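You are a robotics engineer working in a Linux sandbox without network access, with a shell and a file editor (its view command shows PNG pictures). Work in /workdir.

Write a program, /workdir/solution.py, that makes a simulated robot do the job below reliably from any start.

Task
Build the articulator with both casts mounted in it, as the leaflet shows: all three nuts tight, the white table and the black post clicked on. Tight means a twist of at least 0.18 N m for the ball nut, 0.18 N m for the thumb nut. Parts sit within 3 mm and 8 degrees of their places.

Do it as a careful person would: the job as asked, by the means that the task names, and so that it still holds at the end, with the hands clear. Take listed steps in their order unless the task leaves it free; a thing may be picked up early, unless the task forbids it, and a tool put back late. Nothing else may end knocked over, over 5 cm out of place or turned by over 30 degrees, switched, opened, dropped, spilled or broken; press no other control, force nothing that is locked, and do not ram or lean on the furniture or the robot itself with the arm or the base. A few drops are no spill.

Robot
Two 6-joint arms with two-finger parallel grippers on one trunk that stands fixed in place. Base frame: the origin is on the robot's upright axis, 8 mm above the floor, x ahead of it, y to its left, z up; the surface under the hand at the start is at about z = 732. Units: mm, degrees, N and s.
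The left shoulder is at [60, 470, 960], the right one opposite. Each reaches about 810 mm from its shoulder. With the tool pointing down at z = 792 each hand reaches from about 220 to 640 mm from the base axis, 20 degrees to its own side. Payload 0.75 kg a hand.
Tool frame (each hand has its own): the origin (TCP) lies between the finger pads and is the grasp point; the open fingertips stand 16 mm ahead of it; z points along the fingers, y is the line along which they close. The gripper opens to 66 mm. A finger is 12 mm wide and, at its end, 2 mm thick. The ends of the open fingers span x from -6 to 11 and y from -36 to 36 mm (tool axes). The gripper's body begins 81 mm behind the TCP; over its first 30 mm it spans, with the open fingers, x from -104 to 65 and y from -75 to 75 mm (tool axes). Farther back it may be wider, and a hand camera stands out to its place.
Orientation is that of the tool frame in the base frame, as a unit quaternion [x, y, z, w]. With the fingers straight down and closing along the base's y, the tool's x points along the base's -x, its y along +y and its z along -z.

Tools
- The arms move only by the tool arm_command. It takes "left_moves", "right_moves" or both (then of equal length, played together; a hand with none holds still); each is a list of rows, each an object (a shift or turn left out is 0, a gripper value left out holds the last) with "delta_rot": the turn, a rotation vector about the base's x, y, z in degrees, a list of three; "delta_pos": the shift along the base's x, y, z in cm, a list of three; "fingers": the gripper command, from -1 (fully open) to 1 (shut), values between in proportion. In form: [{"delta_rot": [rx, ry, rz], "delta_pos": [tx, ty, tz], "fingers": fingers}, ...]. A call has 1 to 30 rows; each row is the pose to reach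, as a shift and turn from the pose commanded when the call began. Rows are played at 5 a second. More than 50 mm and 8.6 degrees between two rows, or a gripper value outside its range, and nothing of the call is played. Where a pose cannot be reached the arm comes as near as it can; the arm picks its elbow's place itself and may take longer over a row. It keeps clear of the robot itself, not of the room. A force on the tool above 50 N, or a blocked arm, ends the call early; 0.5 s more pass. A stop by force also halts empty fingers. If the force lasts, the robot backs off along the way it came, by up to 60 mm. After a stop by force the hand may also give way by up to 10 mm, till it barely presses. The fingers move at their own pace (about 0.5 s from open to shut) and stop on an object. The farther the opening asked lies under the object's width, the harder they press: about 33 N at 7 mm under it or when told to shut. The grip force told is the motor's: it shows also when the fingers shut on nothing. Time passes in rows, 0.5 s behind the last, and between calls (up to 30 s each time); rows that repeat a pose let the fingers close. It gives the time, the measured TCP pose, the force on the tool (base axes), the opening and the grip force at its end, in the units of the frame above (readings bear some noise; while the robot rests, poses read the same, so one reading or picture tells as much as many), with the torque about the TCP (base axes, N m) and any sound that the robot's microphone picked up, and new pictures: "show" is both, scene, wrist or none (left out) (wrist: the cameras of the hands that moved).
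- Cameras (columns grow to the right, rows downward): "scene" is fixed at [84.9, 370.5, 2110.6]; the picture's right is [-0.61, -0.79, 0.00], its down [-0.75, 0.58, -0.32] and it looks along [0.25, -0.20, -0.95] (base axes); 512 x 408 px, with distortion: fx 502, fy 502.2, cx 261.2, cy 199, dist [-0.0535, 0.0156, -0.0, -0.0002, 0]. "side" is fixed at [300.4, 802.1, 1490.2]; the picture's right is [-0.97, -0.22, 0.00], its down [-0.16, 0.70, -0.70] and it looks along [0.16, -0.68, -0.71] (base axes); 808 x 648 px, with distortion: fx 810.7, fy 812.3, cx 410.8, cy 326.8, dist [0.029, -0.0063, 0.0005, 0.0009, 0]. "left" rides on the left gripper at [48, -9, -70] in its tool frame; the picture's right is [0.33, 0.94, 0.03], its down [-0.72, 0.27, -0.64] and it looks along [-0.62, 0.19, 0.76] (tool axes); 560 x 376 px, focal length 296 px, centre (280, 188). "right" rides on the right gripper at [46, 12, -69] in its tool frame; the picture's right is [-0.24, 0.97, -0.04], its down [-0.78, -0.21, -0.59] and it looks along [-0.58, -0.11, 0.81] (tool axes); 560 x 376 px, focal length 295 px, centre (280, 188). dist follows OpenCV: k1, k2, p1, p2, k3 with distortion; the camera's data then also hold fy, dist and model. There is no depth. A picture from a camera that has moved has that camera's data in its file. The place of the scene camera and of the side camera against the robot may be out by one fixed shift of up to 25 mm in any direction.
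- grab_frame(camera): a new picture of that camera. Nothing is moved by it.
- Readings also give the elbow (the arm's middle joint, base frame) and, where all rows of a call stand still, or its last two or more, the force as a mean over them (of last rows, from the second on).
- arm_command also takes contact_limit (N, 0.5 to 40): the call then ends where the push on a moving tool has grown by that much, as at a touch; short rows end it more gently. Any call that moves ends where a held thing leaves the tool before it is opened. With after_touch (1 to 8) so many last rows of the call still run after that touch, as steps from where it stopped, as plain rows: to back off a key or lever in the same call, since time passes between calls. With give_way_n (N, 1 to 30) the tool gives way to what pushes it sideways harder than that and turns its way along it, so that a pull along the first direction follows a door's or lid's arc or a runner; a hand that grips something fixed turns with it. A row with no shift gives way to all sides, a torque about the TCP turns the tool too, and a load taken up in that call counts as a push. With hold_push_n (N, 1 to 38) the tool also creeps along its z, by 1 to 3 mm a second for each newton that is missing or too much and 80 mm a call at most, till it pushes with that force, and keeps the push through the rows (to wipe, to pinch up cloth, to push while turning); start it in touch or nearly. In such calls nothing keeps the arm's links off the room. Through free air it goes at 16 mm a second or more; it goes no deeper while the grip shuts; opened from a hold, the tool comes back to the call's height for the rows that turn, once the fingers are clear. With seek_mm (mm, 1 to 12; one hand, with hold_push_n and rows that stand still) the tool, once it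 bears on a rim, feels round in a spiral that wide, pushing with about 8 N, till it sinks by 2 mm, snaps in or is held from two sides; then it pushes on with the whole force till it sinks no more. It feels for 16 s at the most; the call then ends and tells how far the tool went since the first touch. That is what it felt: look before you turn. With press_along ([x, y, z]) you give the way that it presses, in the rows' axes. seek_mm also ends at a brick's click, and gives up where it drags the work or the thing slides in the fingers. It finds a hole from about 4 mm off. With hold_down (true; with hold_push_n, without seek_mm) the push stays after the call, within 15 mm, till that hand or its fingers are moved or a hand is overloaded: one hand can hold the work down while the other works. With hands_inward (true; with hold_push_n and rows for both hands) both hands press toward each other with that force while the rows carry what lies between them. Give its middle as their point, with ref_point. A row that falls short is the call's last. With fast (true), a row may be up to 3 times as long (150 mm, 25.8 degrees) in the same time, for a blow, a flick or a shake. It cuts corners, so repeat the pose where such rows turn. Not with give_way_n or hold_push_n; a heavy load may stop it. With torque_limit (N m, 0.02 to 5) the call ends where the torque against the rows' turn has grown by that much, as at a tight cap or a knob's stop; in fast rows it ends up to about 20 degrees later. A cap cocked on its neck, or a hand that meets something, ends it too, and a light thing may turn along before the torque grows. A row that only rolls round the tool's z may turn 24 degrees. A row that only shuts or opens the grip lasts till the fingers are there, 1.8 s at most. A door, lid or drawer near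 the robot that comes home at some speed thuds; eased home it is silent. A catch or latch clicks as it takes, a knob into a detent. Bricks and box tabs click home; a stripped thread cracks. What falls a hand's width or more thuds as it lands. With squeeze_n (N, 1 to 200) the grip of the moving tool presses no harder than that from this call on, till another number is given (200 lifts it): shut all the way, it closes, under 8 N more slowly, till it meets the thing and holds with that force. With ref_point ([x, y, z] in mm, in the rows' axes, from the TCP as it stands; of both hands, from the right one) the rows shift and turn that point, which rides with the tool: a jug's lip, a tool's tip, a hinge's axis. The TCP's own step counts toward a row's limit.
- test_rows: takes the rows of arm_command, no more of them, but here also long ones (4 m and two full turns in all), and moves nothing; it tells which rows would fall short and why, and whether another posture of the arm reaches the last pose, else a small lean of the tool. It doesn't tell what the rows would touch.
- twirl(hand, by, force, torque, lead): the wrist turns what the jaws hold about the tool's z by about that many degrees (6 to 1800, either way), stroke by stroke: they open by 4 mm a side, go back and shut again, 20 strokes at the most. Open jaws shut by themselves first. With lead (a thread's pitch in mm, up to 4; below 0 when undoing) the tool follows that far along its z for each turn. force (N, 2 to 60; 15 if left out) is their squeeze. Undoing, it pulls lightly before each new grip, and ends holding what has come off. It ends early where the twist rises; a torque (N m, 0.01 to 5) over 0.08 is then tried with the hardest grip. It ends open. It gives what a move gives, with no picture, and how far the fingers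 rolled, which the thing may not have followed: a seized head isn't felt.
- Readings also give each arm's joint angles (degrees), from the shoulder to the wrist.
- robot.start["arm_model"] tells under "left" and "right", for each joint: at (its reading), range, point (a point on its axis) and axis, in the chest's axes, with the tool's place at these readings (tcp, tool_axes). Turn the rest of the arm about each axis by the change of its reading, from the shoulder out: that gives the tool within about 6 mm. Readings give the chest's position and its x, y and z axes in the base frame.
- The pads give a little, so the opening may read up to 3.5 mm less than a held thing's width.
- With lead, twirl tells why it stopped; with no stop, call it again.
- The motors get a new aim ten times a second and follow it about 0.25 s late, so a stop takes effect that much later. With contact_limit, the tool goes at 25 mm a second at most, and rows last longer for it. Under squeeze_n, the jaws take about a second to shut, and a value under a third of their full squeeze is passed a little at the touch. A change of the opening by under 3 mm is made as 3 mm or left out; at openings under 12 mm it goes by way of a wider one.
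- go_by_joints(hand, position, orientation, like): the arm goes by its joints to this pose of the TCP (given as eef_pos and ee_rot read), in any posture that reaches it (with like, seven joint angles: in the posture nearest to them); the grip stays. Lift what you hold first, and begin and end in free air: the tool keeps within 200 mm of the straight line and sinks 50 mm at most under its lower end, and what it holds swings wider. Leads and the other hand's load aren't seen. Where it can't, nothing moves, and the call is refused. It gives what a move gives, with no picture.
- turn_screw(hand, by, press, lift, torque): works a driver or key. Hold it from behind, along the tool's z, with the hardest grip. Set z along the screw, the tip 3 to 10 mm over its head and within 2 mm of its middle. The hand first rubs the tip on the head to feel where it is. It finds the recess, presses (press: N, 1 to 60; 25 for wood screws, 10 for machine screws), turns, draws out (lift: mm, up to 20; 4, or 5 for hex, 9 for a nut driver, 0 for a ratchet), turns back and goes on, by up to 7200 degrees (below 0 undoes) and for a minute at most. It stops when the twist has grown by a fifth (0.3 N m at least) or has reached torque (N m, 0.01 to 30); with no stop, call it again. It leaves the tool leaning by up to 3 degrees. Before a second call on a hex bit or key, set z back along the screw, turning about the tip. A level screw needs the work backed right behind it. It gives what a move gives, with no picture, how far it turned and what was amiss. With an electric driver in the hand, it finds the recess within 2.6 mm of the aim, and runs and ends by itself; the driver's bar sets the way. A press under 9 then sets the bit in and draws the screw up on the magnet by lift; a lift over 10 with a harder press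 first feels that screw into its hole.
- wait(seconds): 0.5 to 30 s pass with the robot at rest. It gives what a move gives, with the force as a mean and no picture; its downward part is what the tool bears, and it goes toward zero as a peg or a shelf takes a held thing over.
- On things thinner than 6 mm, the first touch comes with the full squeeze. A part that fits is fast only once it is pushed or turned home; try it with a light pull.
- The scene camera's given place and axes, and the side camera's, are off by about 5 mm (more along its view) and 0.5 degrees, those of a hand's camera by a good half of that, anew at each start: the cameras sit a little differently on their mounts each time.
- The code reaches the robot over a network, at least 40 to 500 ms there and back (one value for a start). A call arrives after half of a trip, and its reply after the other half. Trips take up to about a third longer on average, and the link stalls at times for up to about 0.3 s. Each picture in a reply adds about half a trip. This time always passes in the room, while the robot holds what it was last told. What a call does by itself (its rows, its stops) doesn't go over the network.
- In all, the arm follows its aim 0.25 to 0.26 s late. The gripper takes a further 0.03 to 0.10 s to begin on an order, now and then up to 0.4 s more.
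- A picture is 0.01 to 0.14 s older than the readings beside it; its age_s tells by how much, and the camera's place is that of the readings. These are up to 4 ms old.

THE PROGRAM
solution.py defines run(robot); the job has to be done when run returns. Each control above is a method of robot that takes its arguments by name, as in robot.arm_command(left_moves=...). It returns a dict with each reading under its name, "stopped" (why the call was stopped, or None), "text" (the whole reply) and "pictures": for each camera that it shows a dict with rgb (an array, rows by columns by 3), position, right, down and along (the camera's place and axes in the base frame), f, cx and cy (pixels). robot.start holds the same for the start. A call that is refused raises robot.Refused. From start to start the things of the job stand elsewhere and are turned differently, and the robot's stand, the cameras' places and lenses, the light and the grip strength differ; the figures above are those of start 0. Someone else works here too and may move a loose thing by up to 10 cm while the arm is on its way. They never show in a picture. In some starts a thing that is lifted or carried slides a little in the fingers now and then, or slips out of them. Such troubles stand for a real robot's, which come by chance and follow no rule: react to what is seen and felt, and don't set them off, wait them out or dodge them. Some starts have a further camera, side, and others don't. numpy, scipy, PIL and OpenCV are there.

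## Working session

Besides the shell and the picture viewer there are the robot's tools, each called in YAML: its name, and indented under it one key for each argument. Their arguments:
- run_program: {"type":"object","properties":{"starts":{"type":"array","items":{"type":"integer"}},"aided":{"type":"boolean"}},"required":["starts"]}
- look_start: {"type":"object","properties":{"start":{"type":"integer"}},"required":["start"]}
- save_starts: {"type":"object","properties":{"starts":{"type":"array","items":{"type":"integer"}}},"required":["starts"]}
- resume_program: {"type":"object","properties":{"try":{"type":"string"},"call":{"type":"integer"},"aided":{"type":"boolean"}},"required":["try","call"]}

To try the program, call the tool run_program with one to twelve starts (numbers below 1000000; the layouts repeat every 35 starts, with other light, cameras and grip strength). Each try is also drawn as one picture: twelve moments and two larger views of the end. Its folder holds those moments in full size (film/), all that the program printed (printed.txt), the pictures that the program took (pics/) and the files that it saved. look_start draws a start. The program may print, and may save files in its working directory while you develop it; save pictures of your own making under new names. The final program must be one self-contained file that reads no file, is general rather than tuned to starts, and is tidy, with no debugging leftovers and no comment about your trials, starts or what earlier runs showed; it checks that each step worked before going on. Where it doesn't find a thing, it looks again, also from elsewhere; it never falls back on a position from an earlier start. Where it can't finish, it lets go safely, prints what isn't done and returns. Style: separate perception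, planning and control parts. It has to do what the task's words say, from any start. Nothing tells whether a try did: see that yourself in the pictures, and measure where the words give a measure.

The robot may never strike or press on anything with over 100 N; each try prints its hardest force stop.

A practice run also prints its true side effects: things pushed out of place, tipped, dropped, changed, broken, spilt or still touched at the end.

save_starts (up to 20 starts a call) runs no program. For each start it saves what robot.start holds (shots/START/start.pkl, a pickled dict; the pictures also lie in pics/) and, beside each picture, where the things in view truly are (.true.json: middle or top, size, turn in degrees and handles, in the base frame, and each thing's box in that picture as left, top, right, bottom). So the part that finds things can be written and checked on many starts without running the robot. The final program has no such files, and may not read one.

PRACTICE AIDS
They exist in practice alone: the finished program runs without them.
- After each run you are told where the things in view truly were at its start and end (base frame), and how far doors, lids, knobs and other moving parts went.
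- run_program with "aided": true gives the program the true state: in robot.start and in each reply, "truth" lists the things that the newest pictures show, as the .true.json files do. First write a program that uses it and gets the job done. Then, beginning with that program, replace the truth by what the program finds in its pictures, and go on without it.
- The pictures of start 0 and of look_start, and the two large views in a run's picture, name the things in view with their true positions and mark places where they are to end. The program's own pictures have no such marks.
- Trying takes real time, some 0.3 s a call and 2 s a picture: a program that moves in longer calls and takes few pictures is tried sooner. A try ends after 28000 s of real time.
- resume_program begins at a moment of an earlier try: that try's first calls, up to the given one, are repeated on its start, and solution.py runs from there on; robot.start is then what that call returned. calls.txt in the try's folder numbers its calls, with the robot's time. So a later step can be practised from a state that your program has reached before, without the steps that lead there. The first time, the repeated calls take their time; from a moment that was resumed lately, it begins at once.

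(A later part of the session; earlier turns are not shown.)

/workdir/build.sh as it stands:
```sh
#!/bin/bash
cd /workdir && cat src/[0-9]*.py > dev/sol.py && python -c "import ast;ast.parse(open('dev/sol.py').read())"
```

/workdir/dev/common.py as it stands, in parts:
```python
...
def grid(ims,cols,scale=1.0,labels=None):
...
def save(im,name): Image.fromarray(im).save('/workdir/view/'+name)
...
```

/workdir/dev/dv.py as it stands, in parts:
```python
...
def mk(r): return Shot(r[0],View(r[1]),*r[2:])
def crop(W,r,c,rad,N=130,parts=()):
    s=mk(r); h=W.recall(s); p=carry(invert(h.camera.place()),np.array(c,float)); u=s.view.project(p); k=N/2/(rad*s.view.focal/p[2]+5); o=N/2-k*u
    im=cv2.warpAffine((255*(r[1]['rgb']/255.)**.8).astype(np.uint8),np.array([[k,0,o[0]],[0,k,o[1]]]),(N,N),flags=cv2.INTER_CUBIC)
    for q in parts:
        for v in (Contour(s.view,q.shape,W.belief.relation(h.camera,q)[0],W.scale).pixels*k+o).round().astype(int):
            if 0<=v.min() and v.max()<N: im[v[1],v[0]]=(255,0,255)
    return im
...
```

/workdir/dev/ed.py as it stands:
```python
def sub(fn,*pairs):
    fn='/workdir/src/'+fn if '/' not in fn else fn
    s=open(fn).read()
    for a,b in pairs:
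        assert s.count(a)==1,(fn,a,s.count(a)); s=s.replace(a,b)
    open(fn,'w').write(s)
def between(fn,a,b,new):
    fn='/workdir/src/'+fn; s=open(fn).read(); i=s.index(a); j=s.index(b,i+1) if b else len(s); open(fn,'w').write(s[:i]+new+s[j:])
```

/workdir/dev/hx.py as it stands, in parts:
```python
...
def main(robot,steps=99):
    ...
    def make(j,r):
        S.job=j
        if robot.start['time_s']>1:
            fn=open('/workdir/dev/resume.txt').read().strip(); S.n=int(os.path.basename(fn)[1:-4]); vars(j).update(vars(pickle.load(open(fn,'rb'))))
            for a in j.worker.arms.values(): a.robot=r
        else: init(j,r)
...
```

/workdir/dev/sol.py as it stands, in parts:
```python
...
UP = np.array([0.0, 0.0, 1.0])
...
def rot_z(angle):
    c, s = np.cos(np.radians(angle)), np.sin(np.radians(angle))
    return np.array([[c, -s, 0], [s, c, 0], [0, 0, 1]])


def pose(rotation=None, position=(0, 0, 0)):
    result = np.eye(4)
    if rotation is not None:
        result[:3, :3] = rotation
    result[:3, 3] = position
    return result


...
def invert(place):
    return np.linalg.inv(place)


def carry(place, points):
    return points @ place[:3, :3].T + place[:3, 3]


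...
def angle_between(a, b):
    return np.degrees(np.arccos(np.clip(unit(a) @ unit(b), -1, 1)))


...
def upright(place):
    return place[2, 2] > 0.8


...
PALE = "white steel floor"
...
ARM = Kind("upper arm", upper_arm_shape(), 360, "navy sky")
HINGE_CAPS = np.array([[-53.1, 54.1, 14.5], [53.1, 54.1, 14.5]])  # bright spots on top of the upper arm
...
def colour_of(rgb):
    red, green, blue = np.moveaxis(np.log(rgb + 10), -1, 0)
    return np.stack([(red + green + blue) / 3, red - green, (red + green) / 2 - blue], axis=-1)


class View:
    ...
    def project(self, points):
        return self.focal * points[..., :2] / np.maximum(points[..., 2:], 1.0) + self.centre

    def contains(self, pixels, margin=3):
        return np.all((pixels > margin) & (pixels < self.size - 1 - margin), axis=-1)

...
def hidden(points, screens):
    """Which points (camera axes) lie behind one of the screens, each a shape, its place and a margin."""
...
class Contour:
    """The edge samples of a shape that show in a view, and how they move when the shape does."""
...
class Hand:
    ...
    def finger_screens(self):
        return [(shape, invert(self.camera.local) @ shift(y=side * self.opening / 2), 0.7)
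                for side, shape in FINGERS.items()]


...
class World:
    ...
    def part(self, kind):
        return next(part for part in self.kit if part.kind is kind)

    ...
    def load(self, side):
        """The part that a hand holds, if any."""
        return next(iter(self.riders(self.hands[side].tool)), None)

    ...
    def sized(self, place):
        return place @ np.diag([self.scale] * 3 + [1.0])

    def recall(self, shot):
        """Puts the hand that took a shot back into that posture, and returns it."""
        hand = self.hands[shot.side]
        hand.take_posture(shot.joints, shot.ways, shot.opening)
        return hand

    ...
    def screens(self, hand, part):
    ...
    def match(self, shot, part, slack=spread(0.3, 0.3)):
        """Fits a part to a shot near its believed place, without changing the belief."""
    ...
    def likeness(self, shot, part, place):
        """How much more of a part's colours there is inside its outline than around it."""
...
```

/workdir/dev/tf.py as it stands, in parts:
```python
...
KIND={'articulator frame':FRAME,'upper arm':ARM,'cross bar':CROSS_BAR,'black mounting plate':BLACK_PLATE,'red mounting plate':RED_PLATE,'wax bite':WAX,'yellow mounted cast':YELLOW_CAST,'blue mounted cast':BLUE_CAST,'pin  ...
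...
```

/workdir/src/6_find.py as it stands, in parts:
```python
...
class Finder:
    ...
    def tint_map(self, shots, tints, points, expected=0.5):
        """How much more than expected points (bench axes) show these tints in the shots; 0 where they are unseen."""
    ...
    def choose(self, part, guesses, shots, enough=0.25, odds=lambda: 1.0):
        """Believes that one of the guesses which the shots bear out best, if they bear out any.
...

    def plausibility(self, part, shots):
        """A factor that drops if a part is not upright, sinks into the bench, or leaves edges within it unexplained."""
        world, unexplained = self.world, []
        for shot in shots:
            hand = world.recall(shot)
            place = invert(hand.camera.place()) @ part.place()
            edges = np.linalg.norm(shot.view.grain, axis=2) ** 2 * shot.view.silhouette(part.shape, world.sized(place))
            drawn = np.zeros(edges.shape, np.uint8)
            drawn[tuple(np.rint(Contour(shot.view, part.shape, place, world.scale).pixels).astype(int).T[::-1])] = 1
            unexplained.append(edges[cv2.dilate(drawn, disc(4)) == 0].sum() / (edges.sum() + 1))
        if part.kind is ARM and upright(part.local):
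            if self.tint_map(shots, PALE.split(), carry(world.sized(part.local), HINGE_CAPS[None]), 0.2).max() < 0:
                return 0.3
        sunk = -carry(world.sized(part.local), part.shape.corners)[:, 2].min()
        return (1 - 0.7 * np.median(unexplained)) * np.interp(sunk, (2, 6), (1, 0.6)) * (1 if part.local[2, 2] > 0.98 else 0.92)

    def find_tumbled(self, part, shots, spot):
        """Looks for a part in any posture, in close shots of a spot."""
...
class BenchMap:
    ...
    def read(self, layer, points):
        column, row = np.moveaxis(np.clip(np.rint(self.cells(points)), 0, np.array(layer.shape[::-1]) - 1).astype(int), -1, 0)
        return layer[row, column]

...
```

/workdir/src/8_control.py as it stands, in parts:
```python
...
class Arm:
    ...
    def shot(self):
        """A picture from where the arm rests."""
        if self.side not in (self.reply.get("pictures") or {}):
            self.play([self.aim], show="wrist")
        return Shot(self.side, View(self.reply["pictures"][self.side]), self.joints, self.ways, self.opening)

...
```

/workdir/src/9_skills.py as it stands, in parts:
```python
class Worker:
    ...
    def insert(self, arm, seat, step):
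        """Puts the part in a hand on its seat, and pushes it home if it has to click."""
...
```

```bash
cd /workdir && cat src/2_shapes.py; grep -n "class Solid" -A75 src/1_geometry.py | head -120
```

```text
# Each part's axes are those it has in the finished articulator: z up, x along the cross bar, the nose
# toward -y. Its origin lies under its middle. The kit's common size factor is measured at run time.

FOOT = 1.0  # a chamfered bottom edge shows this far above the underside


def frame_shape(rod=(53.4, 54.4, 3.6, 97.7), height=13.3, bar=(67.6, 15.1, 7.4), stem=(20.9, -73.2, 10.8), disc=29.9,
                peg=(18.4, 2.5, 17.0), stud=(-54.6, 2.7, 19.6)):
    pieces = [slab(bar[0], rod[1] - bar[1], rod[1] + bar[1], FOOT, height, bar[2], crease=0.1),
              slab(stem[0], stem[1], rod[1], FOOT, height, stem[2], crease=0.1),
              drum(disc, FOOT, height, count=48, crease=0.1),
              drum(stud[1], height, stud[2], 0, stud[0], count=10, outline=0.4)]
    for side in (-1, 1):
        pieces += [drum(rod[2], height, rod[3], side * rod[0], rod[1], count=12, outline=0.3),
                   drum(peg[1], height, peg[2], side * peg[0], count=10, outline=0.4)]
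    return pieces


def puck(radius, bottom, rim, face, top, count=24, outline=1.0, shown=(0.3, 0.3)):
    """A drum with a chamfer from its rim up to its face. `shown` tells how well those two edges show."""
    return [Solid(ring(radius, bottom, count=count), ring(radius, rim, count=count), ring(face, top, count=count), outline=outline),
            Mark(ring(radius, rim, count=count), shown[0]), Mark(ring(face, top, count=count), shown[1])]


def bore_marks(radius, height, crease, x=0.0, y=0.0):
    return [Mark(ring(radius, height, x, y), crease), Mark(ring(radius, 0, x, y), crease, -UP)]


def column_shape(radius=9.5, rim=64.0, face=9.0, height=64.6, bore=4.1):
    return [*puck(radius, FOOT, rim, face, height, outline=0.3, shown=(0.2, 0.7)), *bore_marks(bore, height, 3.0)]


def cross_bar_shape(half=64.9, width=10.7, rim=8.3, bevel=0.34, height=9.4, corner=7.8, hole_x=53.0, hole=4.3):
    face = oblong(half - bevel, bevel - width, width - bevel, height, corner - bevel)
    return [Solid(oblong(half, -width, width, FOOT, corner), oblong(half, -width, width, rim, corner), face, outline=0.3),
            Mark(face), Mark(ring(hole, height, -hole_x), 1.5), Mark(ring(hole, height, hole_x), 1.5)]


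def ball_nut_shape(radius=12.2, rim=9.5, face=12.0, height=9.8, collar=(8.5, 11.5), neck=(2.6, 15.0),
                   ball=(5.5, 20.5)):
    belts = [ring(ball[0] * np.cos(a), ball[1] + ball[0] * np.sin(a), count=14) for a in np.radians(range(-50, 81, 26))]
    return [*puck(radius, FOOT, rim, face, height), Solid(*belts, outline=0.5), Mark(ring(3.9, 0), 1.0, -UP),
            Solid(ring(collar[0], height), ring(*collar), ring(*neck), outline=0.2, crease=0.2)]


def key_shape(base, key):
    return Solid(oblong(key[0] + 1.5, -key[1] - 1.5, key[1] + 1.5, base),
                 oblong(key[0], -key[1], key[1], base + key[2]), outline=0.5, crease=0.2)


KEY_SOCKET = Mark(oblong(10.3, -6.4, 6.4, 0), 1.0, -UP)


def black_plate_shape(radius=25.9, rim=9.0, face=25.4, height=9.7, key=(8.6, 4.7, 5.7), hole_x=18.2, hole=3.1):
    return [*puck(radius, FOOT, rim, face, height, 40), key_shape(height, key),
            *bore_marks(hole, height, 3.0, -hole_x), *bore_marks(hole, height, 3.0, hole_x)]


def red_plate_shape(radius=26.0, height=8.9, screw=(2.7, 27.1), peg=(17.8, 2.1, 14.4)):
    pieces = [drum(radius, FOOT, height, count=40, crease=0.4), drum(screw[0], height, screw[1], count=12, outline=0.6)]
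    for y in (-peg[0], peg[0]):
        pieces += [drum(peg[1], height, peg[2], 0, y, 10, outline=2.0), Mark(ring(peg[1], height, 0, y, 10))]
    return [*pieces, KEY_SOCKET]


def teeth_shape(arch, gum, crown, widths):
    line = mirrored(arch, 0)
    return [Solid(*[ring(width, z, x, y, 8) for x, y, _ in pair for width, z in zip(widths, (gum, crown))], outline=0.15)
            for pair in zip(line, line[1:])]


def yellow_cast_shape(edge=((29.7, 23.8), (32.8, 17.4), (30.5, 1.19), (21.5, -14.4), (6.7, -23.6)), foot=24.3,
                      body=(11.5, 22.9), arch=((24.2, 16.4), (21.9, 2.3), (13.8, -9.2), (4.4, -16.0)), top=35.8,
                      widths=(7.2, 3.3)):
    return [Solid(ring(foot, FOOT), mirrored(edge, body[0], 0.95), outline=0.4), KEY_SOCKET,
            Solid(mirrored(edge, body[0]), mirrored(edge, body[1]), crease=0.1), *teeth_shape(arch, body[1], top, widths)]


def blue_cast_shape(edge=((30.1, 23.3), (32.7, 17.2), (30.3, 1.11), (21.1, -14.5), (6.5, -23.4)), head=(24.0, 36.2),
                    body=(12.5, 24.7), inset=0.97, key=(8.7, 4.9, 5.7),
                    arch=((25.4, 17.0), (22.0, 1.8), (14.5, -10.3), (5.1, -16.1)), widths=(5.6, 2.3)):
    return [Solid(ring(*head, count=32), mirrored(edge, body[1], inset)), key_shape(head[1], key),
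            Mark(ring(*head, count=32), 0.3), Mark(mirrored(edge, body[1], inset), 0.5),
            Solid(mirrored(edge, body[0]), mirrored(edge, body[1]), outline=0.5), *teeth_shape(arch, body[0], FOOT, widths)]


def wax_shape(edge=((28.0, 23.6), (32.1, 18.3), (29.8, 1.9), (21.0, -13.3), (6.5, -22.4)), height=8.5, inset=0.93):
    return [Solid(mirrored(edge, 0.5), mirrored(edge, height), crease=0.1), Mark(mirrored(edge, height, inset), 0.1)]


def upper_arm_shape(bar=(66.5, 12.5, 12.9, 8.6), hinge=(53.1, 54.1, 8.7, 14.5), stem=(13.5, -66.3, 9.5, 8.9),
                    peg_y=17.4, hole=3.3, socket=6.0, pin_y=-54.1, stud=(1.9, 20.8)):
    pieces = [slab(bar[0], hinge[1] - bar[1], hinge[1] + bar[1], FOOT, bar[2], bar[3], crease=0.2),
              slab(stem[0], stem[1], hinge[1], FOOT, stem[2], stem[3], crease=0.2),
              drum(stud[0], bar[2], stud[1], 0, hinge[1], 10, outline=0.4)]
    pieces += [Mark(ring(hinge[2], hinge[3], side * hinge[0], hinge[1])) for side in (-1, 1)]
    pieces += [Mark(ring(socket, 0, side * hinge[0], hinge[1]), 1.0, -UP) for side in (-1, 1)]
    return pieces + [mark for y in (-peg_y, 0, peg_y, pin_y) for mark in bore_marks(hole, stem[2], 0.7, 0, y)]


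def table_shape(radius=14.4, rim=11.6, face=14.0, height=12.4):
    return [*puck(radius, FOOT, rim, face, height, outline=0.5, shown=(0.3, 0.6)), Mark(ring(3.2, 0), 2.0, -UP)]


def thumb_nut_shape(radius=12.2, collar=4.0, rim=13.9, face=12.0, height=14.3, bore=3.1):
    return [*puck(radius, collar, rim, face, height), drum(7.0, 0, collar, outline=0.5), *bore_marks(bore, height, 2.0)]


def post_shape(radius=6.4, shoulder=26.6, tip=4.2, height=29.6):
    return [Solid(ring(radius, 0), ring(radius, shoulder), ring(tip, height)), Mark(ring(3.0, 0), 0.5, -UP)]


def pin_shape(tip=(0.9, 5.5), shaft=2.8, radius=7.1, neck=93.9, rim=107.9, face=6.4, height=109.2):
    return [Solid(ring(tip[0], 0, count=12), ring(shaft, tip[1], count=12), outline=3.0),
            drum(shaft, tip[1], neck, count=12, outline=0.3), *puck(radius, neck, rim, face, height, outline=0.5, shown=(0.5, 1.0))]


def block(half_x, half_y, bottom, top, x=0.0, y=0.0, **looks):
    return Solid(*[oblong(half_x, -half_y, half_y, z) + (x, y, 0) for z in (bottom, top)], **looks)


def stand_shape(plate=(40.4, 96.6, 8.4), holder=(19.3, -71.6, 10.6, 10.7, 42.9),
                pegs=((19.3, -13.2, 2.0, 14.5), (19.6, 33.1, 2.8, 23.5), (19.4, 73.7, 2.8, 23.5))):
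    return [block(plate[0], plate[1], 0, plate[2], crease=0.1),
            block(holder[2], holder[3], plate[2], holder[4], *holder[:2], outline=0.6, crease=0.2),
            *[drum(radius, plate[2], top, x, y, 8, outline=0.3) for x, y, radius, top in pegs]]


def finger_shape(side):
    """The finger on one side of y, with the tip of its pad at y = 0."""
    flip = np.array([1.0, side, 1.0])
    end = flip * [(x, y, 17.0) for x in (-1.8, 8.2) for y in (0.1, 1.7)]
    waist = flip * [(-13.2, 3.2, -16), (11.8, 3.2, -16), (-9.0, 16.0, -16), (14.9, 16.0, -16)]
    heel = flip * [(-23.6, 6, -45), (-15, 31, -45), (20, 6, -45), (20, 31, -45), *product((-26, 12), (8, 25), (-80,))]
    knuckle = flip * [(x, y, z) for x, z, _ in ring(12.7, 0, 12.1, -46.8, 12) for y in (6.6, 29.0)]
    return [Solid(end, waist), Solid(waist, heel, outline=0), Solid(knuckle, outline=0)]


FINGERS = {side: Shape(finger_shape(side)) for side in (-1, 1)}
FINGERTIP = np.array([3.2, 0.0, 17.0])
FULL_OPENING = 66.0


class Kind:
    """What the parts of one sort have in common.

    It looks the same after a turn of `period` about z, or after any turn if that is 0. `tints` are its
    colours. While it is upright, it may be known better by those of its `top`, or of a `patch` there."""

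    def __init__(self, name, pieces, period, tints, top=None, patch=None):
        self.name, self.shape, self.period = name, Shape(pieces), period
        self.any_look = self.shape, tints.split()
        self.upright_look = Shape([patch]) if patch else self.shape, (top or tints).split()

    def look(self, place):
        """The shape and the tints by which the part stands out at a place."""
        return self.upright_look if upright(place) else self.any_look


def twins(kind):
    """The turns about its z that leave a part as it is."""
    return np.array([pose(rot_z(yaw)) for yaw in range(0, 360, kind.period or 15)])


PALE = "white steel floor"
FRAME = Kind("frame", frame_shape(), 360, "navy")
COLUMN = Kind("column", column_shape(), 0, PALE, "hole", drum(3.4, 64.0, 64.6))
CROSS_BAR = Kind("cross bar", cross_bar_shape(), 180, PALE, "steel white")
BALL_NUT = Kind("ball nut", ball_nut_shape(), 0, "gold yellow")
BLACK_PLATE = Kind("black plate", black_plate_shape(), 180, "black")
TABLE = Kind("white table", table_shape(), 0, PALE)
YELLOW_CAST = Kind("yellow cast", yellow_cast_shape(), 360, PALE + " gold yellow", "gold yellow")
WAX = Kind("wax bite", wax_shape(), 360, "pink")
BLUE_CAST = Kind("blue cast", blue_cast_shape(), 360, PALE + " sky")
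RED_PLATE = Kind("red plate", red_plate_shape(), 180, "red")
ARM = Kind("upper arm", upper_arm_shape(), 360, "navy sky")
HINGE_CAPS = np.array([[-53.1, 54.1, 14.5], [53.1, 54.1, 14.5]])  # bright spots on top of the upper arm
THUMB_NUT = Kind("thumb nut", thumb_nut_shape(), 0, "black")
POST = Kind("black post", post_shape(), 0, "black")
PIN = Kind("incisal pin", pin_shape(), 0, PALE, "steel white", drum(6.5, 107.8, 108.4))
STAND = Kind("pin stand", stand_shape(), 360, "teal")
140:class Solid:
141-    """A convex body. `outline` and `crease` tell how well its contour and its inner edges show."""
142-
143-    def __init__(self, *layers, outline=1.0, crease=0.0):
144-        self.corners = np.vstack(layers)
145-        self.outline, self.crease = outline, crease
146-        self.hull = ConvexHull(self.corners)
147-        self.planes = np.unique(self.hull.equations.round(5), axis=0)
148-        self.centre = (self.corners.min(0) + self.corners.max(0)) / 2
149-        self.radius = np.linalg.norm(self.corners - self.centre, axis=1).max()
150-
151-    def edges(self):
152-        """Both ends of each edge and the normals of the two faces that meet there."""
153-        face, corner = np.nonzero(self.hull.neighbors > np.arange(len(self.hull.neighbors))[:, None])
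154-        first, second = self.hull.equations[face, :3], self.hull.equations[self.hull.neighbors[face, corner], :3]
155-        ends = [self.corners[self.hull.simplices[face, (corner + k) % 3]] for k in (1, 2)]
156-        bent = np.sum(first * second, axis=1) < 0.9999
157-        return ends[0][bent], ends[1][bent], first[bent], second[bent]
158-
159-    def distance(self, points):
160-        """How far the points lie outside the body at least; negative inside it."""
161-        return (points @ self.planes[:, :3].T + self.planes[:, 3]).max(axis=1)
162-
163-    def hides(self, points, eye, margin):
164-        rays = eye - points
165-        along = np.clip(np.sum((self.centre - points) * rays, axis=1) / np.sum(rays * rays, axis=1), 0, 1)
166-        hidden = np.linalg.norm(points + along[:, None] * rays - self.centre, axis=1) < self.radius + margin
167-        if hidden.any():
168-            height = points[hidden] @ self.planes[:, :3].T + self.planes[:, 3] - margin
169-            slope = rays[hidden] @ self.planes[:, :3].T + 1e-9
170-            crossing = -height / slope
171-            hidden[hidden] = (np.where(slope < 0, crossing, 0).max(axis=1)
172-                              < np.where(slope > 0, crossing, 1).min(axis=1))
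173-        return hidden
174-
175-
176-class Mark:
177-    """A closed line that shows on a level face, such as the rim of a hole."""
178-
179-    def __init__(self, corners, crease=1.0, facing=UP):
180-        self.corners, self.facing = corners, facing
181-        self.outline, self.crease = 0.0, crease
182-
183-    def edges(self):
184-        normals = np.tile(self.facing, (len(self.corners), 1))
185-        return self.corners, np.roll(self.corners, 1, axis=0), normals, normals
186-
187-
188-class Shape:
189-    """Convex bodies and marks, with sample points along all their edges."""
190-
191-    STEP = 2.0
192-
193-    def __init__(self, pieces):
194-        self.solids = [piece for piece in pieces if isinstance(piece, Solid)]
195-        self.corners = np.vstack([solid.corners for solid in self.solids])
196-        self.bounds = self.corners.min(0), self.corners.max(0)
197-        self.centre = sum(self.bounds) / 2
198-        self.radius = np.linalg.norm(self.corners - self.centre, axis=1).max()
199-        self.height = self.corners[:, 2].max()
200-        self.body = max(self.solids, key=lambda solid: solid.hull.volume)
201-        self.girth = np.median(np.ptp(self.body.corners, axis=0))
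202-        samples = [np.concatenate(column) for column in zip(*map(self.sample, pieces))]
203-        self.points, self.steps, self.first, self.second, self.outline, self.crease = samples
204-
205-    def sample(self, piece):
206-        starts, ends, first, second = piece.edges()
207-        counts = np.ceil(np.linalg.norm(ends - starts, axis=1) / self.STEP).astype(int)
208-        edge = np.repeat(np.arange(len(counts)), counts)
209-        steps = ((ends - starts) / counts[:, None])[edge]
210-        points = starts[edge] + steps * (np.arange(len(edge)) - (np.cumsum(counts) - counts)[edge] + 0.5)[:, None]
211-        sharp = (np.sum(first * second, axis=1) < 0.75) | isinstance(piece, Mark)
212-        bare = np.ones(len(points), bool)
213-        for other in self.solids:
214-            if other is not piece and isinstance(piece, Solid):
215-                bare &= other.distance(points) > 0.02
```

```bash
cd /workdir && export OPENBLAS_NUM_THREADS=1 && cat > /tmp/e.py <<'E'
import sys; sys.path.insert(0,'/workdir/dev')
from ed import *
sub('6_find.py',('''        if part.kind is ARM and upright(part.local):
            if self.tint_map(shots, PALE.split(), carry(world.sized(part.local), HINGE_CAPS[None]), 0.2).max() < 0:
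                return 0.3
''','''        if part.kind is ARM and upright(part.local) and sum(self.gleam(shot, part) for shot in shots) < 0:
            return 0.3
'''),('''    def plausibility(self, part, shots):''','''    def gleam(self, shot, part):
        """How much brighter than its body the upper arm is where its hinge caps should show."""
        hand = self.world.recall(shot)
        place = self.world.sized(invert(hand.camera.place()) @ part.place())
        points = carry(place, np.vstack([HINGE_CAPS, HINGE_CAPS * (0.65, 1, 0.9)]))
        pixels = shot.view.project(points)
        shown = (shot.view.contains(pixels) & ~hidden(points, hand.finger_screens())).reshape(2, -1).all(axis=0)
        caps, body = colour_of(shot.view.read(shot.view.image, pixels.reshape(2, -1, 2)))[..., 0]
        return (caps - body)[shown].sum()

    def plausibility(self, part, shots):'''))
E
python /tmp/e.py && ./build.sh && cat > /tmp/c.py <<'E'
import sys; sys.path.insert(0,'/workdir/dev')
from dv import *
np.set_printoptions(precision=2,suppress=True)
for a in (662,761):
    F,p,raws,spot,T=pickle.load(open(f'/workdir/runs/037_start130/f{a:04d}.pkl','rb')); shots=[mk(x) for x in raws]; e=F.find_tumbled(p,shots,spot); print(a,e,angle_between(p.local[:3,2],UP),[F.gleam(s,p) for s in shots],[t.get('tilt') for t in T if KIND.get(t['name']) is p.kind])
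F,p,raws,spot,T=pickle.load(open(f'/workdir/runs/037_start129/f0161.pkl','rb')); shots=[mk(x) for x in raws]; W=F.world
pl=pose(rot_z(101),(516.5,143.5,15.5)); print(F.choose(p,[(pl,(2,.7))],shots,-9),p.local[:3,3])
for s in shots:
    f=W.match(s,p); h=W.recall(s); print(f.quality,f.share,W.likeness(s,p,f.place))
    print([round(Contour(s.view,p.shape,f.place,W.scale,[sc]).share,2) for sc in W.screens(h,p)],Contour(s.view,p.shape,f.place,W.scale).share)
    print([next((q.kind.name,q.place()[:3,3]) for q in W.parts if q.shape is sc[0]) for sc in W.screens(h,p)[2:]])
E
python /tmp/c.py
```

```text
662 0.3624872724290366 175.007582242801 [np.float32(-0.73559785), np.float32(-1.51092), np.float32(-0.74647593)] [177]
761 0.798643531926763 174.42859402689803 [np.float32(0.0), np.float32(-0.42948484), np.float32(0.03913021)] [175]
0.0 [516.5 143.5  15.5]
0.6664117406119542 0.16414875979960214 0.2859433134948596
[np.float64(1.0), np.float64(1.0), np.float64(0.3)] 1.0
[('upper arm', array([461.  , 145.58, 747.58]))]
0.5595066264957376 0.14498677048381478 0.17744197221738234
[np.float64(0.73), np.float64(0.73), np.float64(0.16)] 0.725302765331679
[('upper arm', array([461.  , 145.58, 747.58]))]
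0.39083522361731493 0.14181627609817288 0.07000887498641593
[np.float64(0.89), np.float64(0.89), np.float64(0.16)] 0.8916492871782951
[('upper arm', array([461.  , 145.58, 747.58]))]
```

```bash
cd /workdir && export OPENBLAS_NUM_THREADS=1 && cat dev/dv.py && cat > /tmp/c.py <<'E'
import sys; sys.path.insert(0,'/workdir/dev')
from dv import *
F,p,raws,spot,T=pickle.load(open(f'/workdir/runs/037_start129/f0161.pkl','rb')); shots=[mk(x) for x in raws]; W=F.world
print(W.bench_height,[(t['name'],t['centre'],t['yaw'],t.get('tilt')) for t in T])
ims=[crop(W,x,np.array([500,143,760.]),130,420,W.parts) for x in raws]
save(grid(ims,3,1,['a','b','c']),'a.png')
E
rm -f view/a.png; python /tmp/c.py; ./lg 7_start129 | grep -n -i "cross\|setback" | head -30
```

```text
"""dv.py kind: crops of dropped parts"""
from tf import *
def samples(pat='036'):
    for fn in sorted(glob.glob(f'/workdir/runs/{pat}*/d0*.pkl')):
        P,i,spot,far,near,T=pickle.load(open(fn,'rb'))
        yield fn.split('_start')[1][:-4],P,P.world.kit[i],spot,far,near,T
def finder(P):
    B=P.bench; B.ground=cv2.erode(cv2.morphologyEx(B.bare|np.uint8(B.heights==RACK_HEIGHT),cv2.MORPH_CLOSE,disc(20)),disc(2)); F=Finder(P.world); F.bench=B; return F
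def mk(r): return Shot(r[0],View(r[1]),*r[2:])
def crop(W,r,c,rad,N=130,parts=()):
    s=mk(r); h=W.recall(s); p=carry(invert(h.camera.place()),np.array(c,float)); u=s.view.project(p); k=N/2/(rad*s.view.focal/p[2]+5); o=N/2-k*u
    im=cv2.warpAffine((255*(r[1]['rgb']/255.)**.8).astype(np.uint8),np.array([[k,0,o[0]],[0,k,o[1]]]),(N,N),flags=cv2.INTER_CUBIC)
    for q in parts:
        for v in (Contour(s.view,q.shape,W.belief.relation(h.camera,q)[0],W.scale).pixels*k+o).round().astype(int):
            if 0<=v.min() and v.max()<N: im[v[1],v[0]]=(255,0,255)
    return im
if __name__=='__main__':
    ims=[];lab=[]
    for n,P,p,spot,far,near,T in sorted(samples(),key=lambda s:s[2].kind.name):
        if near and any(a in p.kind.name for a in sys.argv[1:]) and T['tilt']>20:
            for r in near[:2]: ims.append(crop(P.world,r,T['centre'],p.shape.radius)); lab.append(f"{n} {T['tilt']}")
    save(grid(ims,10,1,lab),'a.png')
732.5240793916981 [('articulator frame', [300.0, -9.0, 784.0], 90.0, 0), ('column', [244.0, -62.0, 782.0], -79.0, 0), ('column', [244.0, 43.0, 782.0], -32.0, 0), ('cross bar', [516.0, 144.0, 755.0], 101.0, 0), ('black mounting plate', [296.0, -301.0, 742.0], -143.0, 0), ('yellow mounted cast', [412.0, -311.0, 752.0], -155.0, 0), ('wax bite', [321.0, -383.0, 756.0], 14.0, 0), ('blue mounted cast', [492.0, -422.0, 755.0], -57.0, 0), ('red mounting plate', [491.0, -202.0, 748.0], -26.0, 0), ('upper arm', [435.0, 137.0, 761.0], -75.0, 0), ('incisal pin', [343.0, 70.0, 798.0], -92.0, 0), ('ball nut', [323.0, 112.0, 757.0], 122.0, 0), ('ball nut', [276.0, 290.0, 747.0], 9.0, 0), ('pin table', [660.0, 205.0, 741.0], -171.0, 0), ('thumb nut', [551.0, 28.0, 741.0], 89.0, 0), ('prop post', [263.0, 127.0, 741.0], 163.0, 90)]
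61: 84 DUMP == cross bar t 284.4 real 574
62: 84 pick left cross bar lean -8 tilt -1 q [ -34. 62. 45. 0. 67. -129.]
63: 85 look cross bar 0.35 bel (561.5 134.8 753.7) y100 t0.4 | d (-0.5 1.2 1.3) y101 t0
64: 86 look cross bar 0.33 bel (561.4 134.7 753.8) y101 t0.9 | d (-0.4 1.3 1.2) y101 t0
69: 92 look cross bar 0.11 bel (561.5 134.2 781.7) y100 t4 | d (-0.5 1.8 1.3) y100 t1
73: 94 INJECTED cross bar (518.8 128.4 887)
74: 94 TROUBLE injected drop of cross bar
76: 99 DUMP == cross bar t 311.4 real 597
82: 108 pick left cross bar lean 14 tilt -9 q [-30. 63. 43. -11. 76. 66.]
83: 109 look cross bar 0.39 bel (544.1 145.6 755.8) y-87 t1.3 | d (-0.1 1.4 -0.8) y93 t0
84: 110 look cross bar 0.34 bel (544.2 145.6 755.8) y-87 t1.2 | d (-0.2 1.4 -0.8) y93 t0
87: 115 TROUBLE the fingers did not close on the cross bar
89: 120 DUMP == cross bar t 390.6 real 667
95: 130 pick left cross bar lean -6 tilt 12 q [ -30. 62. 44. -5. 81. -119.]
96: 131 look cross bar 0.35 bel (535.9 141.5 756.1) y-85 t3.5 | d (-0.9 4.5 -1.1) y96 t0
97: 132 look cross bar 0.40 bel (535.8 141.5 755.8) y-85 t3.2 | d (-0.8 4.5 -0.8) y96 t0
100: 134 TROUBLE the fingers did not close on the cross bar
102: 139 DUMP == cross bar t 467.8 real 732
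105: 140 pick left cross bar lean 13 tilt -12 q [-28. 60. 49. -12. 76. 66.]
106: 141 look cross bar 0.26 bel (525.1 144.9 755.8) y-83 t3.4 | d (-1.1 0.1 -0.8) y97 t0
107: 142 look cross bar 0.27 bel (524.7 145.1 755.5) y-83 t3.4 | d (-0.7 -0.1 -0.5) y97 t0
110: 147 TROUBLE the fingers did not close on the cross bar
112: 152 DUMP == cross bar t 496.2 real 760
126: 205 TROUBLE no hand can bring the cross bar to its place
```

View /workdir/view/a.png

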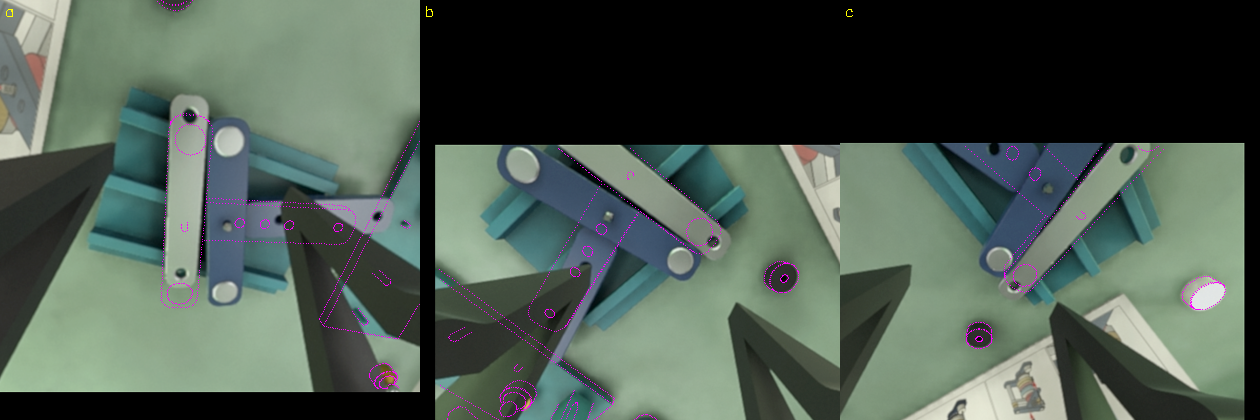

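```bash
cd /workdir && export OPENBLAS_NUM_THREADS=1 && cat dev/tp.py | head -40; (timeout 560 python dev/tp.py $(seq 0 2 34) > /tmp/tp0.txt 2>&1 &) ; timeout 560 python dev/tp.py $(seq 1 2 33) > /tmp/tp1.txt 2>&1; sleep 10; cut -c1-170 /tmp/tp0.txt /tmp/tp1.txt | head -80
```

```text
from tf import *
def desc(leg,p):
    T=p.place()@leg.grasp.tool; tl=np.degrees(np.arcsin(T[2,1])); ln=np.degrees(np.arctan2(-T[2,0],-T[2,2]))
    return f"{leg.side[0]}{ln:.0f}"+(f"t{tl:.0f}" if abs(tl)>1 else '')+(f"({leg.cost:.0f})" if leg.cost>6 else '')
for i in map(int,sys.argv[1:]):
    W,B=fake(i); P=Planner(W,B); F=W.part(FRAME); t=time.time(); site=P.site(STEPS); t1=time.time()-t; o=[]; im=mapim(W,B)
    def bring(p,seat,sides=SHOULDER,step=None):
        s=[]
        for k in range(4):
            leg,c=P.next_leg(p,seat,sides,step)
            if not leg.side: s.append('FAIL'); break
            s.append(desc(leg,p)+(f'd{np.linalg.norm(P.drag(leg.side,p.place())[:3,3]):.0f}' if p is F else '')); p.local=invert(W.bench.place())@leg.place@leg.twin
            if leg.place is seat: break
        p.local=invert(W.bench.place())@seat; o.append(p.kind.name.split()[-1][:3].replace('cas',p.kind.name[:3]).replace('pla',p.kind.name[:3])+':'+'>'.join(s).replace('-0','0'))
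    if site is not None: bring(F,site)
    for st in STEPS:
        p=next(p for p in W.parts if p.kind is st.kind and p.parent is W.bench)
        bring(p,P.seat(st,F.place()),P.screwing_sides(st,F.place(),P.layout()) if st.fastening=='screw' else SHOULDER,st); W.belief.hand_over(p,F)
    print(i,f'{t1:.0f}s {time.time()-t-t1:.0f}s',F.place()[:2,3].round(),round(heading(F.place()[:3,0])),*o,flush=True); np.save(f'/tmp/im{i}',im)
0 14s 2s [310. -30.] -15 fra:l0d30 col:l0 col:l0 bar:l0 nut:l0 nut:l22>l0 bla:r-30 tab:l8 yel:r23t13(9) bit:r8t-5 blu:r0 red:l30 arm:l0 nut:r0 pos:l45t-4>l0 pin:l-15
2 14s 7s [270.  10.] 90 fra:r0d40 col:l0 col:r22 bar:l0t-10 nut:l0 nut:l0 bla:r0 tab:l0 yel:r15>r0t10 bit:r0 blu:r0 red:r0 arm:l0 nut:l0 pos:r45t4>r0 pin:l0
4 15s 2s [330.  60.] 60 fra:l0d0 col:l-8 col:l0 bar:l0 nut:l0 nut:l0 bla:l-8 tab:l-8 yel:l23t13(11) bit:r8t5 blu:r8 red:r-15 arm:l0 nut:r22>l0 pos:r46t10(14)>l0 pin:l0
6 15s 3s [350.  30.] 0 fra:l0d0 col:l0 col:l0 bar:l0 nut:l0 nut:l0 bla:r0 tab:l-8 yel:r0t10 bit:r0t-5 blu:r31t-12(14) red:r-8 arm:l0 nut:r45>l0 pos:l49>l0 pin:l-8
8 17s 8s [ 420. -110.] 150 fra:r0d0 col:l0>r0 col:l38 bar:l45t-4(7) nut:l0>r0 nut:r-30>r0 bla:r-8 tab:l22 yel:r0t10 bit:r0t5 blu:r0 red:r-8 arm:r30t-4(7) nut:r0 pos:l-30>
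10 16s 3s [340.  30.] 105 fra:l-15d100 col:l22 col:l0 bar:l-8t-5 nut:l22>r0 nut:r0 bla:r0 tab:l8 yel:r8t10 bit:r8t5 blu:r0 red:r22 arm:l0 nut:l30>l0 pos:l45t-4>l0 pin:l0
12 13s 2s [300. -20.] 75 fra:r0d0 col:l30 col:l30 bar:l-22t-5 nut:l0 nut:l0 bla:r0 tab:r15 yel:r0t10 bit:r8t5 blu:r-8 red:r0 arm:l0 nut:l0 pos:l49>l0 pin:l-15
14 11s 3s [280.  60.] 0 fra:l-8d95 col:l0 col:l0 bar:l-8 nut:l0 nut:l0 bla:r0 tab:l0 yel:r0t-10 bit:r0t5 blu:l-30 red:r22 arm:l0 nut:l30>l0 pos:l-8>l45>l0 pin:l0
16 14s 8s [390. -70.] 105 fra:r0d0 col:r0 col:l0 bar:l15 nut:r0 nut:l-15>l0 bla:r-8 tab:l22 yel:r-8t10 bit:r0t-5 blu:r0 red:r0 arm:l15(9) nut:r15>r0 pos:r15>r45>r0 pin:r2
18 16s 12s [400. -60.] 165 fra:r0d40 col:l38 col:r0 bar:l-30t4 nut:r0 nut:l8>r0 bla:r-8 tab:l-8 yel:r8t10 bit:r0t-5 blu:r-8t5 red:r0 arm:l-30t-4 nut:l0>r0 pos:r22>r45>r0 
20 47s 16s [310. -10.] 90 fra:l0d55 col:l0 col:l0 bar:l0 nut:l0 nut:l0 bla:r0 tab:l0 yel:l8t10 bit:r8t5 blu:r0 red:r30(7) arm:l0 nut:l0 pos:l30t-4(8)>l45>l0 pin:l-8
22 27s 18s [340.  70.] 30 fra:r22d125 col:l0 col:l0 bar:l0 nut:l0 nut:l0 bla:r-8 tab:l0 yel:l0t10 bit:r8t5 blu:r15>l0 red:r15 arm:l0 nut:l0 pos:l-15>r45>l0 pin:l0
24 29s 20s [300. -20.] 90 fra:r0d0 col:l-8 col:l0 bar:l-8 nut:l0 nut:l0 bla:r-8 tab:l22 yel:r0t-10 bit:r-8t5 blu:r0 red:r0 arm:l0 nut:l-30>l0 pos:l38>l45>l0 pin:l-8
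26 13s 4s [410. -50.] 105 fra:r15d95 col:l30 col:l0 bar:l15 nut:r0 nut:l0 bla:r0 tab:l-22 yel:r0t-10 bit:r8t-5 blu:l15 red:r-8 arm:l15(9) nut:r0 pos:r-8>r45>r0 pin:l30(7)
28 15s 2s [280. -30.] 0 fra:l8d100 col:l-8 col:l0 bar:l0 nut:l0 nut:l0 bla:r0 tab:l15 yel:r8t10 bit:r0t5 blu:r22 red:r-15 arm:l-8 nut:l0 pos:r45t7(8)>r0 pin:l15
30 12s 4s [400.  70.] 15 fra:l0d35 col:l0 col:l0 bar:l0 nut:l0 nut:l0 bla:r-22 tab:l-8 yel:r-8t-10(6) bit:r-15t-5 blu:l-8t-5 red:r30 arm:l0 nut:r30>l0 pos:l22>l45>l0 pin:
32 60s 7s [300.  10.] 0 fra:l0d30 col:l0 col:r-15 bar:l0 nut:l49(23)>l0 nut:r-8>l0 bla:r0 tab:l0 yel:r0t-10 bit:r0t5 blu:r-8 red:r0 arm:l0 nut:r49(58)>r0 pos:l0>l49>l0 pi
34 10s 2s [370.  60.] 0 fra:l8d70 col:l0 col:l0 bar:l0 nut:l0 nut:l0 bla:r-8 tab:l-8 yel:r0t-10 bit:r-8t-5 blu:r-15t-5 red:l0 arm:l0 nut:l0 pos:r45>l0 pin:l-8
1 26s 11s [365. -30.] 100 col:l15 col:l0 bar:l23t17(18) nut:l38>r0 nut:l0 bla:r0 tab:l8 yel:r23t13(9) bit:r0t-5 blu:r0 red:r0 arm:l-8t5 nut:r30>r0 pos:r49>r45>r0 pin:l-15
3 68s 11s [ 410. -110.] -165 fra:r-15d95 col:r0 col:r15 bar:l8t-5(7)>r0 nut:l-8>r0 nut:l15>r0 bla:r-8 tab:l-15 yel:r0t10 bit:r0t-5 blu:r0 red:r0 arm:l38t8(12) nut:l30>r0 
5 150s 16s [380. -60.] 150 fra:r0d0 col:r0 col:l15 bar:l30t4 nut:l22>r0 nut:r0 bla:r22>r-8 tab:l15 yel:r-15t-14(9) bit:r0t-5 blu:r-8 red:r-8 arm:l38t4(6) nut:r-8>r0 pos:l
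7 18s 11s [ 310. -110.] 90 fra:r30(7)d50 col:l30 col:l0 bar:l15 nut:l-8>r0 nut:l0 bla:r0 tab:r0 yel:r0t-10 bit:r0t5 blu:r0 red:r0 arm:l15(9) nut:l0>r0 pos:l50t12(21)>r0 p
9 8s 2s [ 370. -170.] -150 fra:r0d0 col:r0 col:r0 bar:r-30t4(9) nut:l0>r0 nut:r-8>r0 bla:r-8 tab:l22 yel:r15t-10(7) bit:r0t-5 blu:r-8 red:r-30 arm:r30 nut:r0 pos:r50t12(1
11 50s 6s [310.  10.] 30 fra:l8d70 col:l0 col:l0 bar:l0 nut:l0 nut:l0 bla:r-30 tab:l-8 yel:r0t-10 bit:r0t-5 blu:r8 red:r0 arm:l0 nut:l0 pos:r50t-9(44)>l0 pin:l15
13 6s 5s [410.  80.] 0 fra:l38d75>l0d5 col:l0 col:l0 bar:l-22t-5 nut:l0 nut:l0 bla:r22 tab:l-8 yel:r-15t-14(8) bit:l15t5 blu:r-8t-14(12) red:r-30 arm:l0 nut:l0 pos:l8>l49
15 51s 7s [360.  40.] 0 fra:l-15d115 col:l0 col:l-15 bar:l0 nut:l15>l0 nut:l0 bla:r8 tab:l0 yel:r8t-10 bit:r0t-5 blu:r46t-10(16)>r-8 red:l38(6) arm:l0 nut:l45>l0 pos:l-8>
17 41s 4s [290. -50.] 90 fra:r0d0 col:l-15 col:l-22 bar:l8 nut:l30>r0 nut:l0 bla:r-8 tab:l15(14) yel:r0t-10 bit:r-8t-5 blu:r22 red:r0 arm:l-8 nut:l-22>r0 pos:l45>l0 pin:l
19 14s 4s [290. -40.] 60 fra:r0d0 col:l0 col:r0 bar:l38t8(13) nut:l22>l0 nut:r-30>l0 bla:r0 tab:l-8 yel:r0t10 bit:r0 blu:r0 red:r0 arm:l8 nut:r15(8)>r0 pos:l49t-7(9)>l0 p
```

```bash
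cd /workdir && export OPENBLAS_NUM_THREADS=1 && grep -c FAIL /tmp/tp0.txt /tmp/tp1.txt; (timeout 500 python dev/tp.py 21 23 25 27 > /tmp/tp0.txt 2>&1 &) ; timeout 400 python dev/tp.py 29 31 33 > /tmp/tp1.txt 2>&1; timeout 170 python dev/mock.py 0 2>&1 | tail -5; cat /tmp/tp0.txt /tmp/tp1.txt
```

```text
/tmp/tp0.txt:0
/tmp/tp1.txt:0
The articulator is built.
ok 324 0
21 59s 10s [ 330. -110.] -150 fra:r-8d85 col:l38 col:r0 bar:l41t19(36)>r0 nut:l-8>r0 nut:l8>r0 bla:r0 tab:l-8 yel:r0t10 bit:r0t-5 blu:r8 red:r-8 arm:l30 nut:l0>r0 pos:r-30>r45>r0 pin:l15
23 17s 2s [390.  40.] -30 fra:r15d40 col:l0 col:l-8 bar:l0 nut:l0 nut:l0 bla:r8 tab:l8 yel:r0t10 bit:r-8t-5 blu:r8t5 red:r22 arm:l0 nut:l0 pos:l45t4>l0 pin:l-8
25 6s 1s [ 390. -120.] -150 fra:r0d0 col:r0 col:l45(8) bar:r38t-8(14) nut:l0>r0 nut:r0 bla:r-8 tab:l-15 yel:r0t-10 bit:r0t-5 blu:r0 red:r0 arm:r30 nut:r0 pos:r45(12)>r0 pin:r-8
29 18s 3s [300. -10.] 45 fra:r0d0 col:l0 col:l-30 bar:l0 nut:l0 nut:l0 bla:r-8 tab:r-15 yel:r0t10 bit:r8t5 blu:r-8 red:r0 arm:l0 nut:r0 pos:l30>l49>l0 pin:l-15
31 29s 2s [300.  40.] 0 fra:l0d0 col:l-8 col:l0 bar:l0 nut:l0 nut:l0 bla:r0 tab:l0 yel:r0t10 bit:r0t5 blu:r0 red:l0 arm:l0 nut:l8(72)>l0 pos:l45t-4>l0 pin:l0
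33 19s 5s [270. -30.] 90 fra:r0d5 col:l-8 col:l8 bar:l0t-5 nut:l0 nut:l0 bla:l38 tab:l15 yel:r0t10 bit:r-8t-5 blu:r0 red:r0 arm:l0 nut:l8>r0 pos:l0>l45>l0 pin:l-8
```

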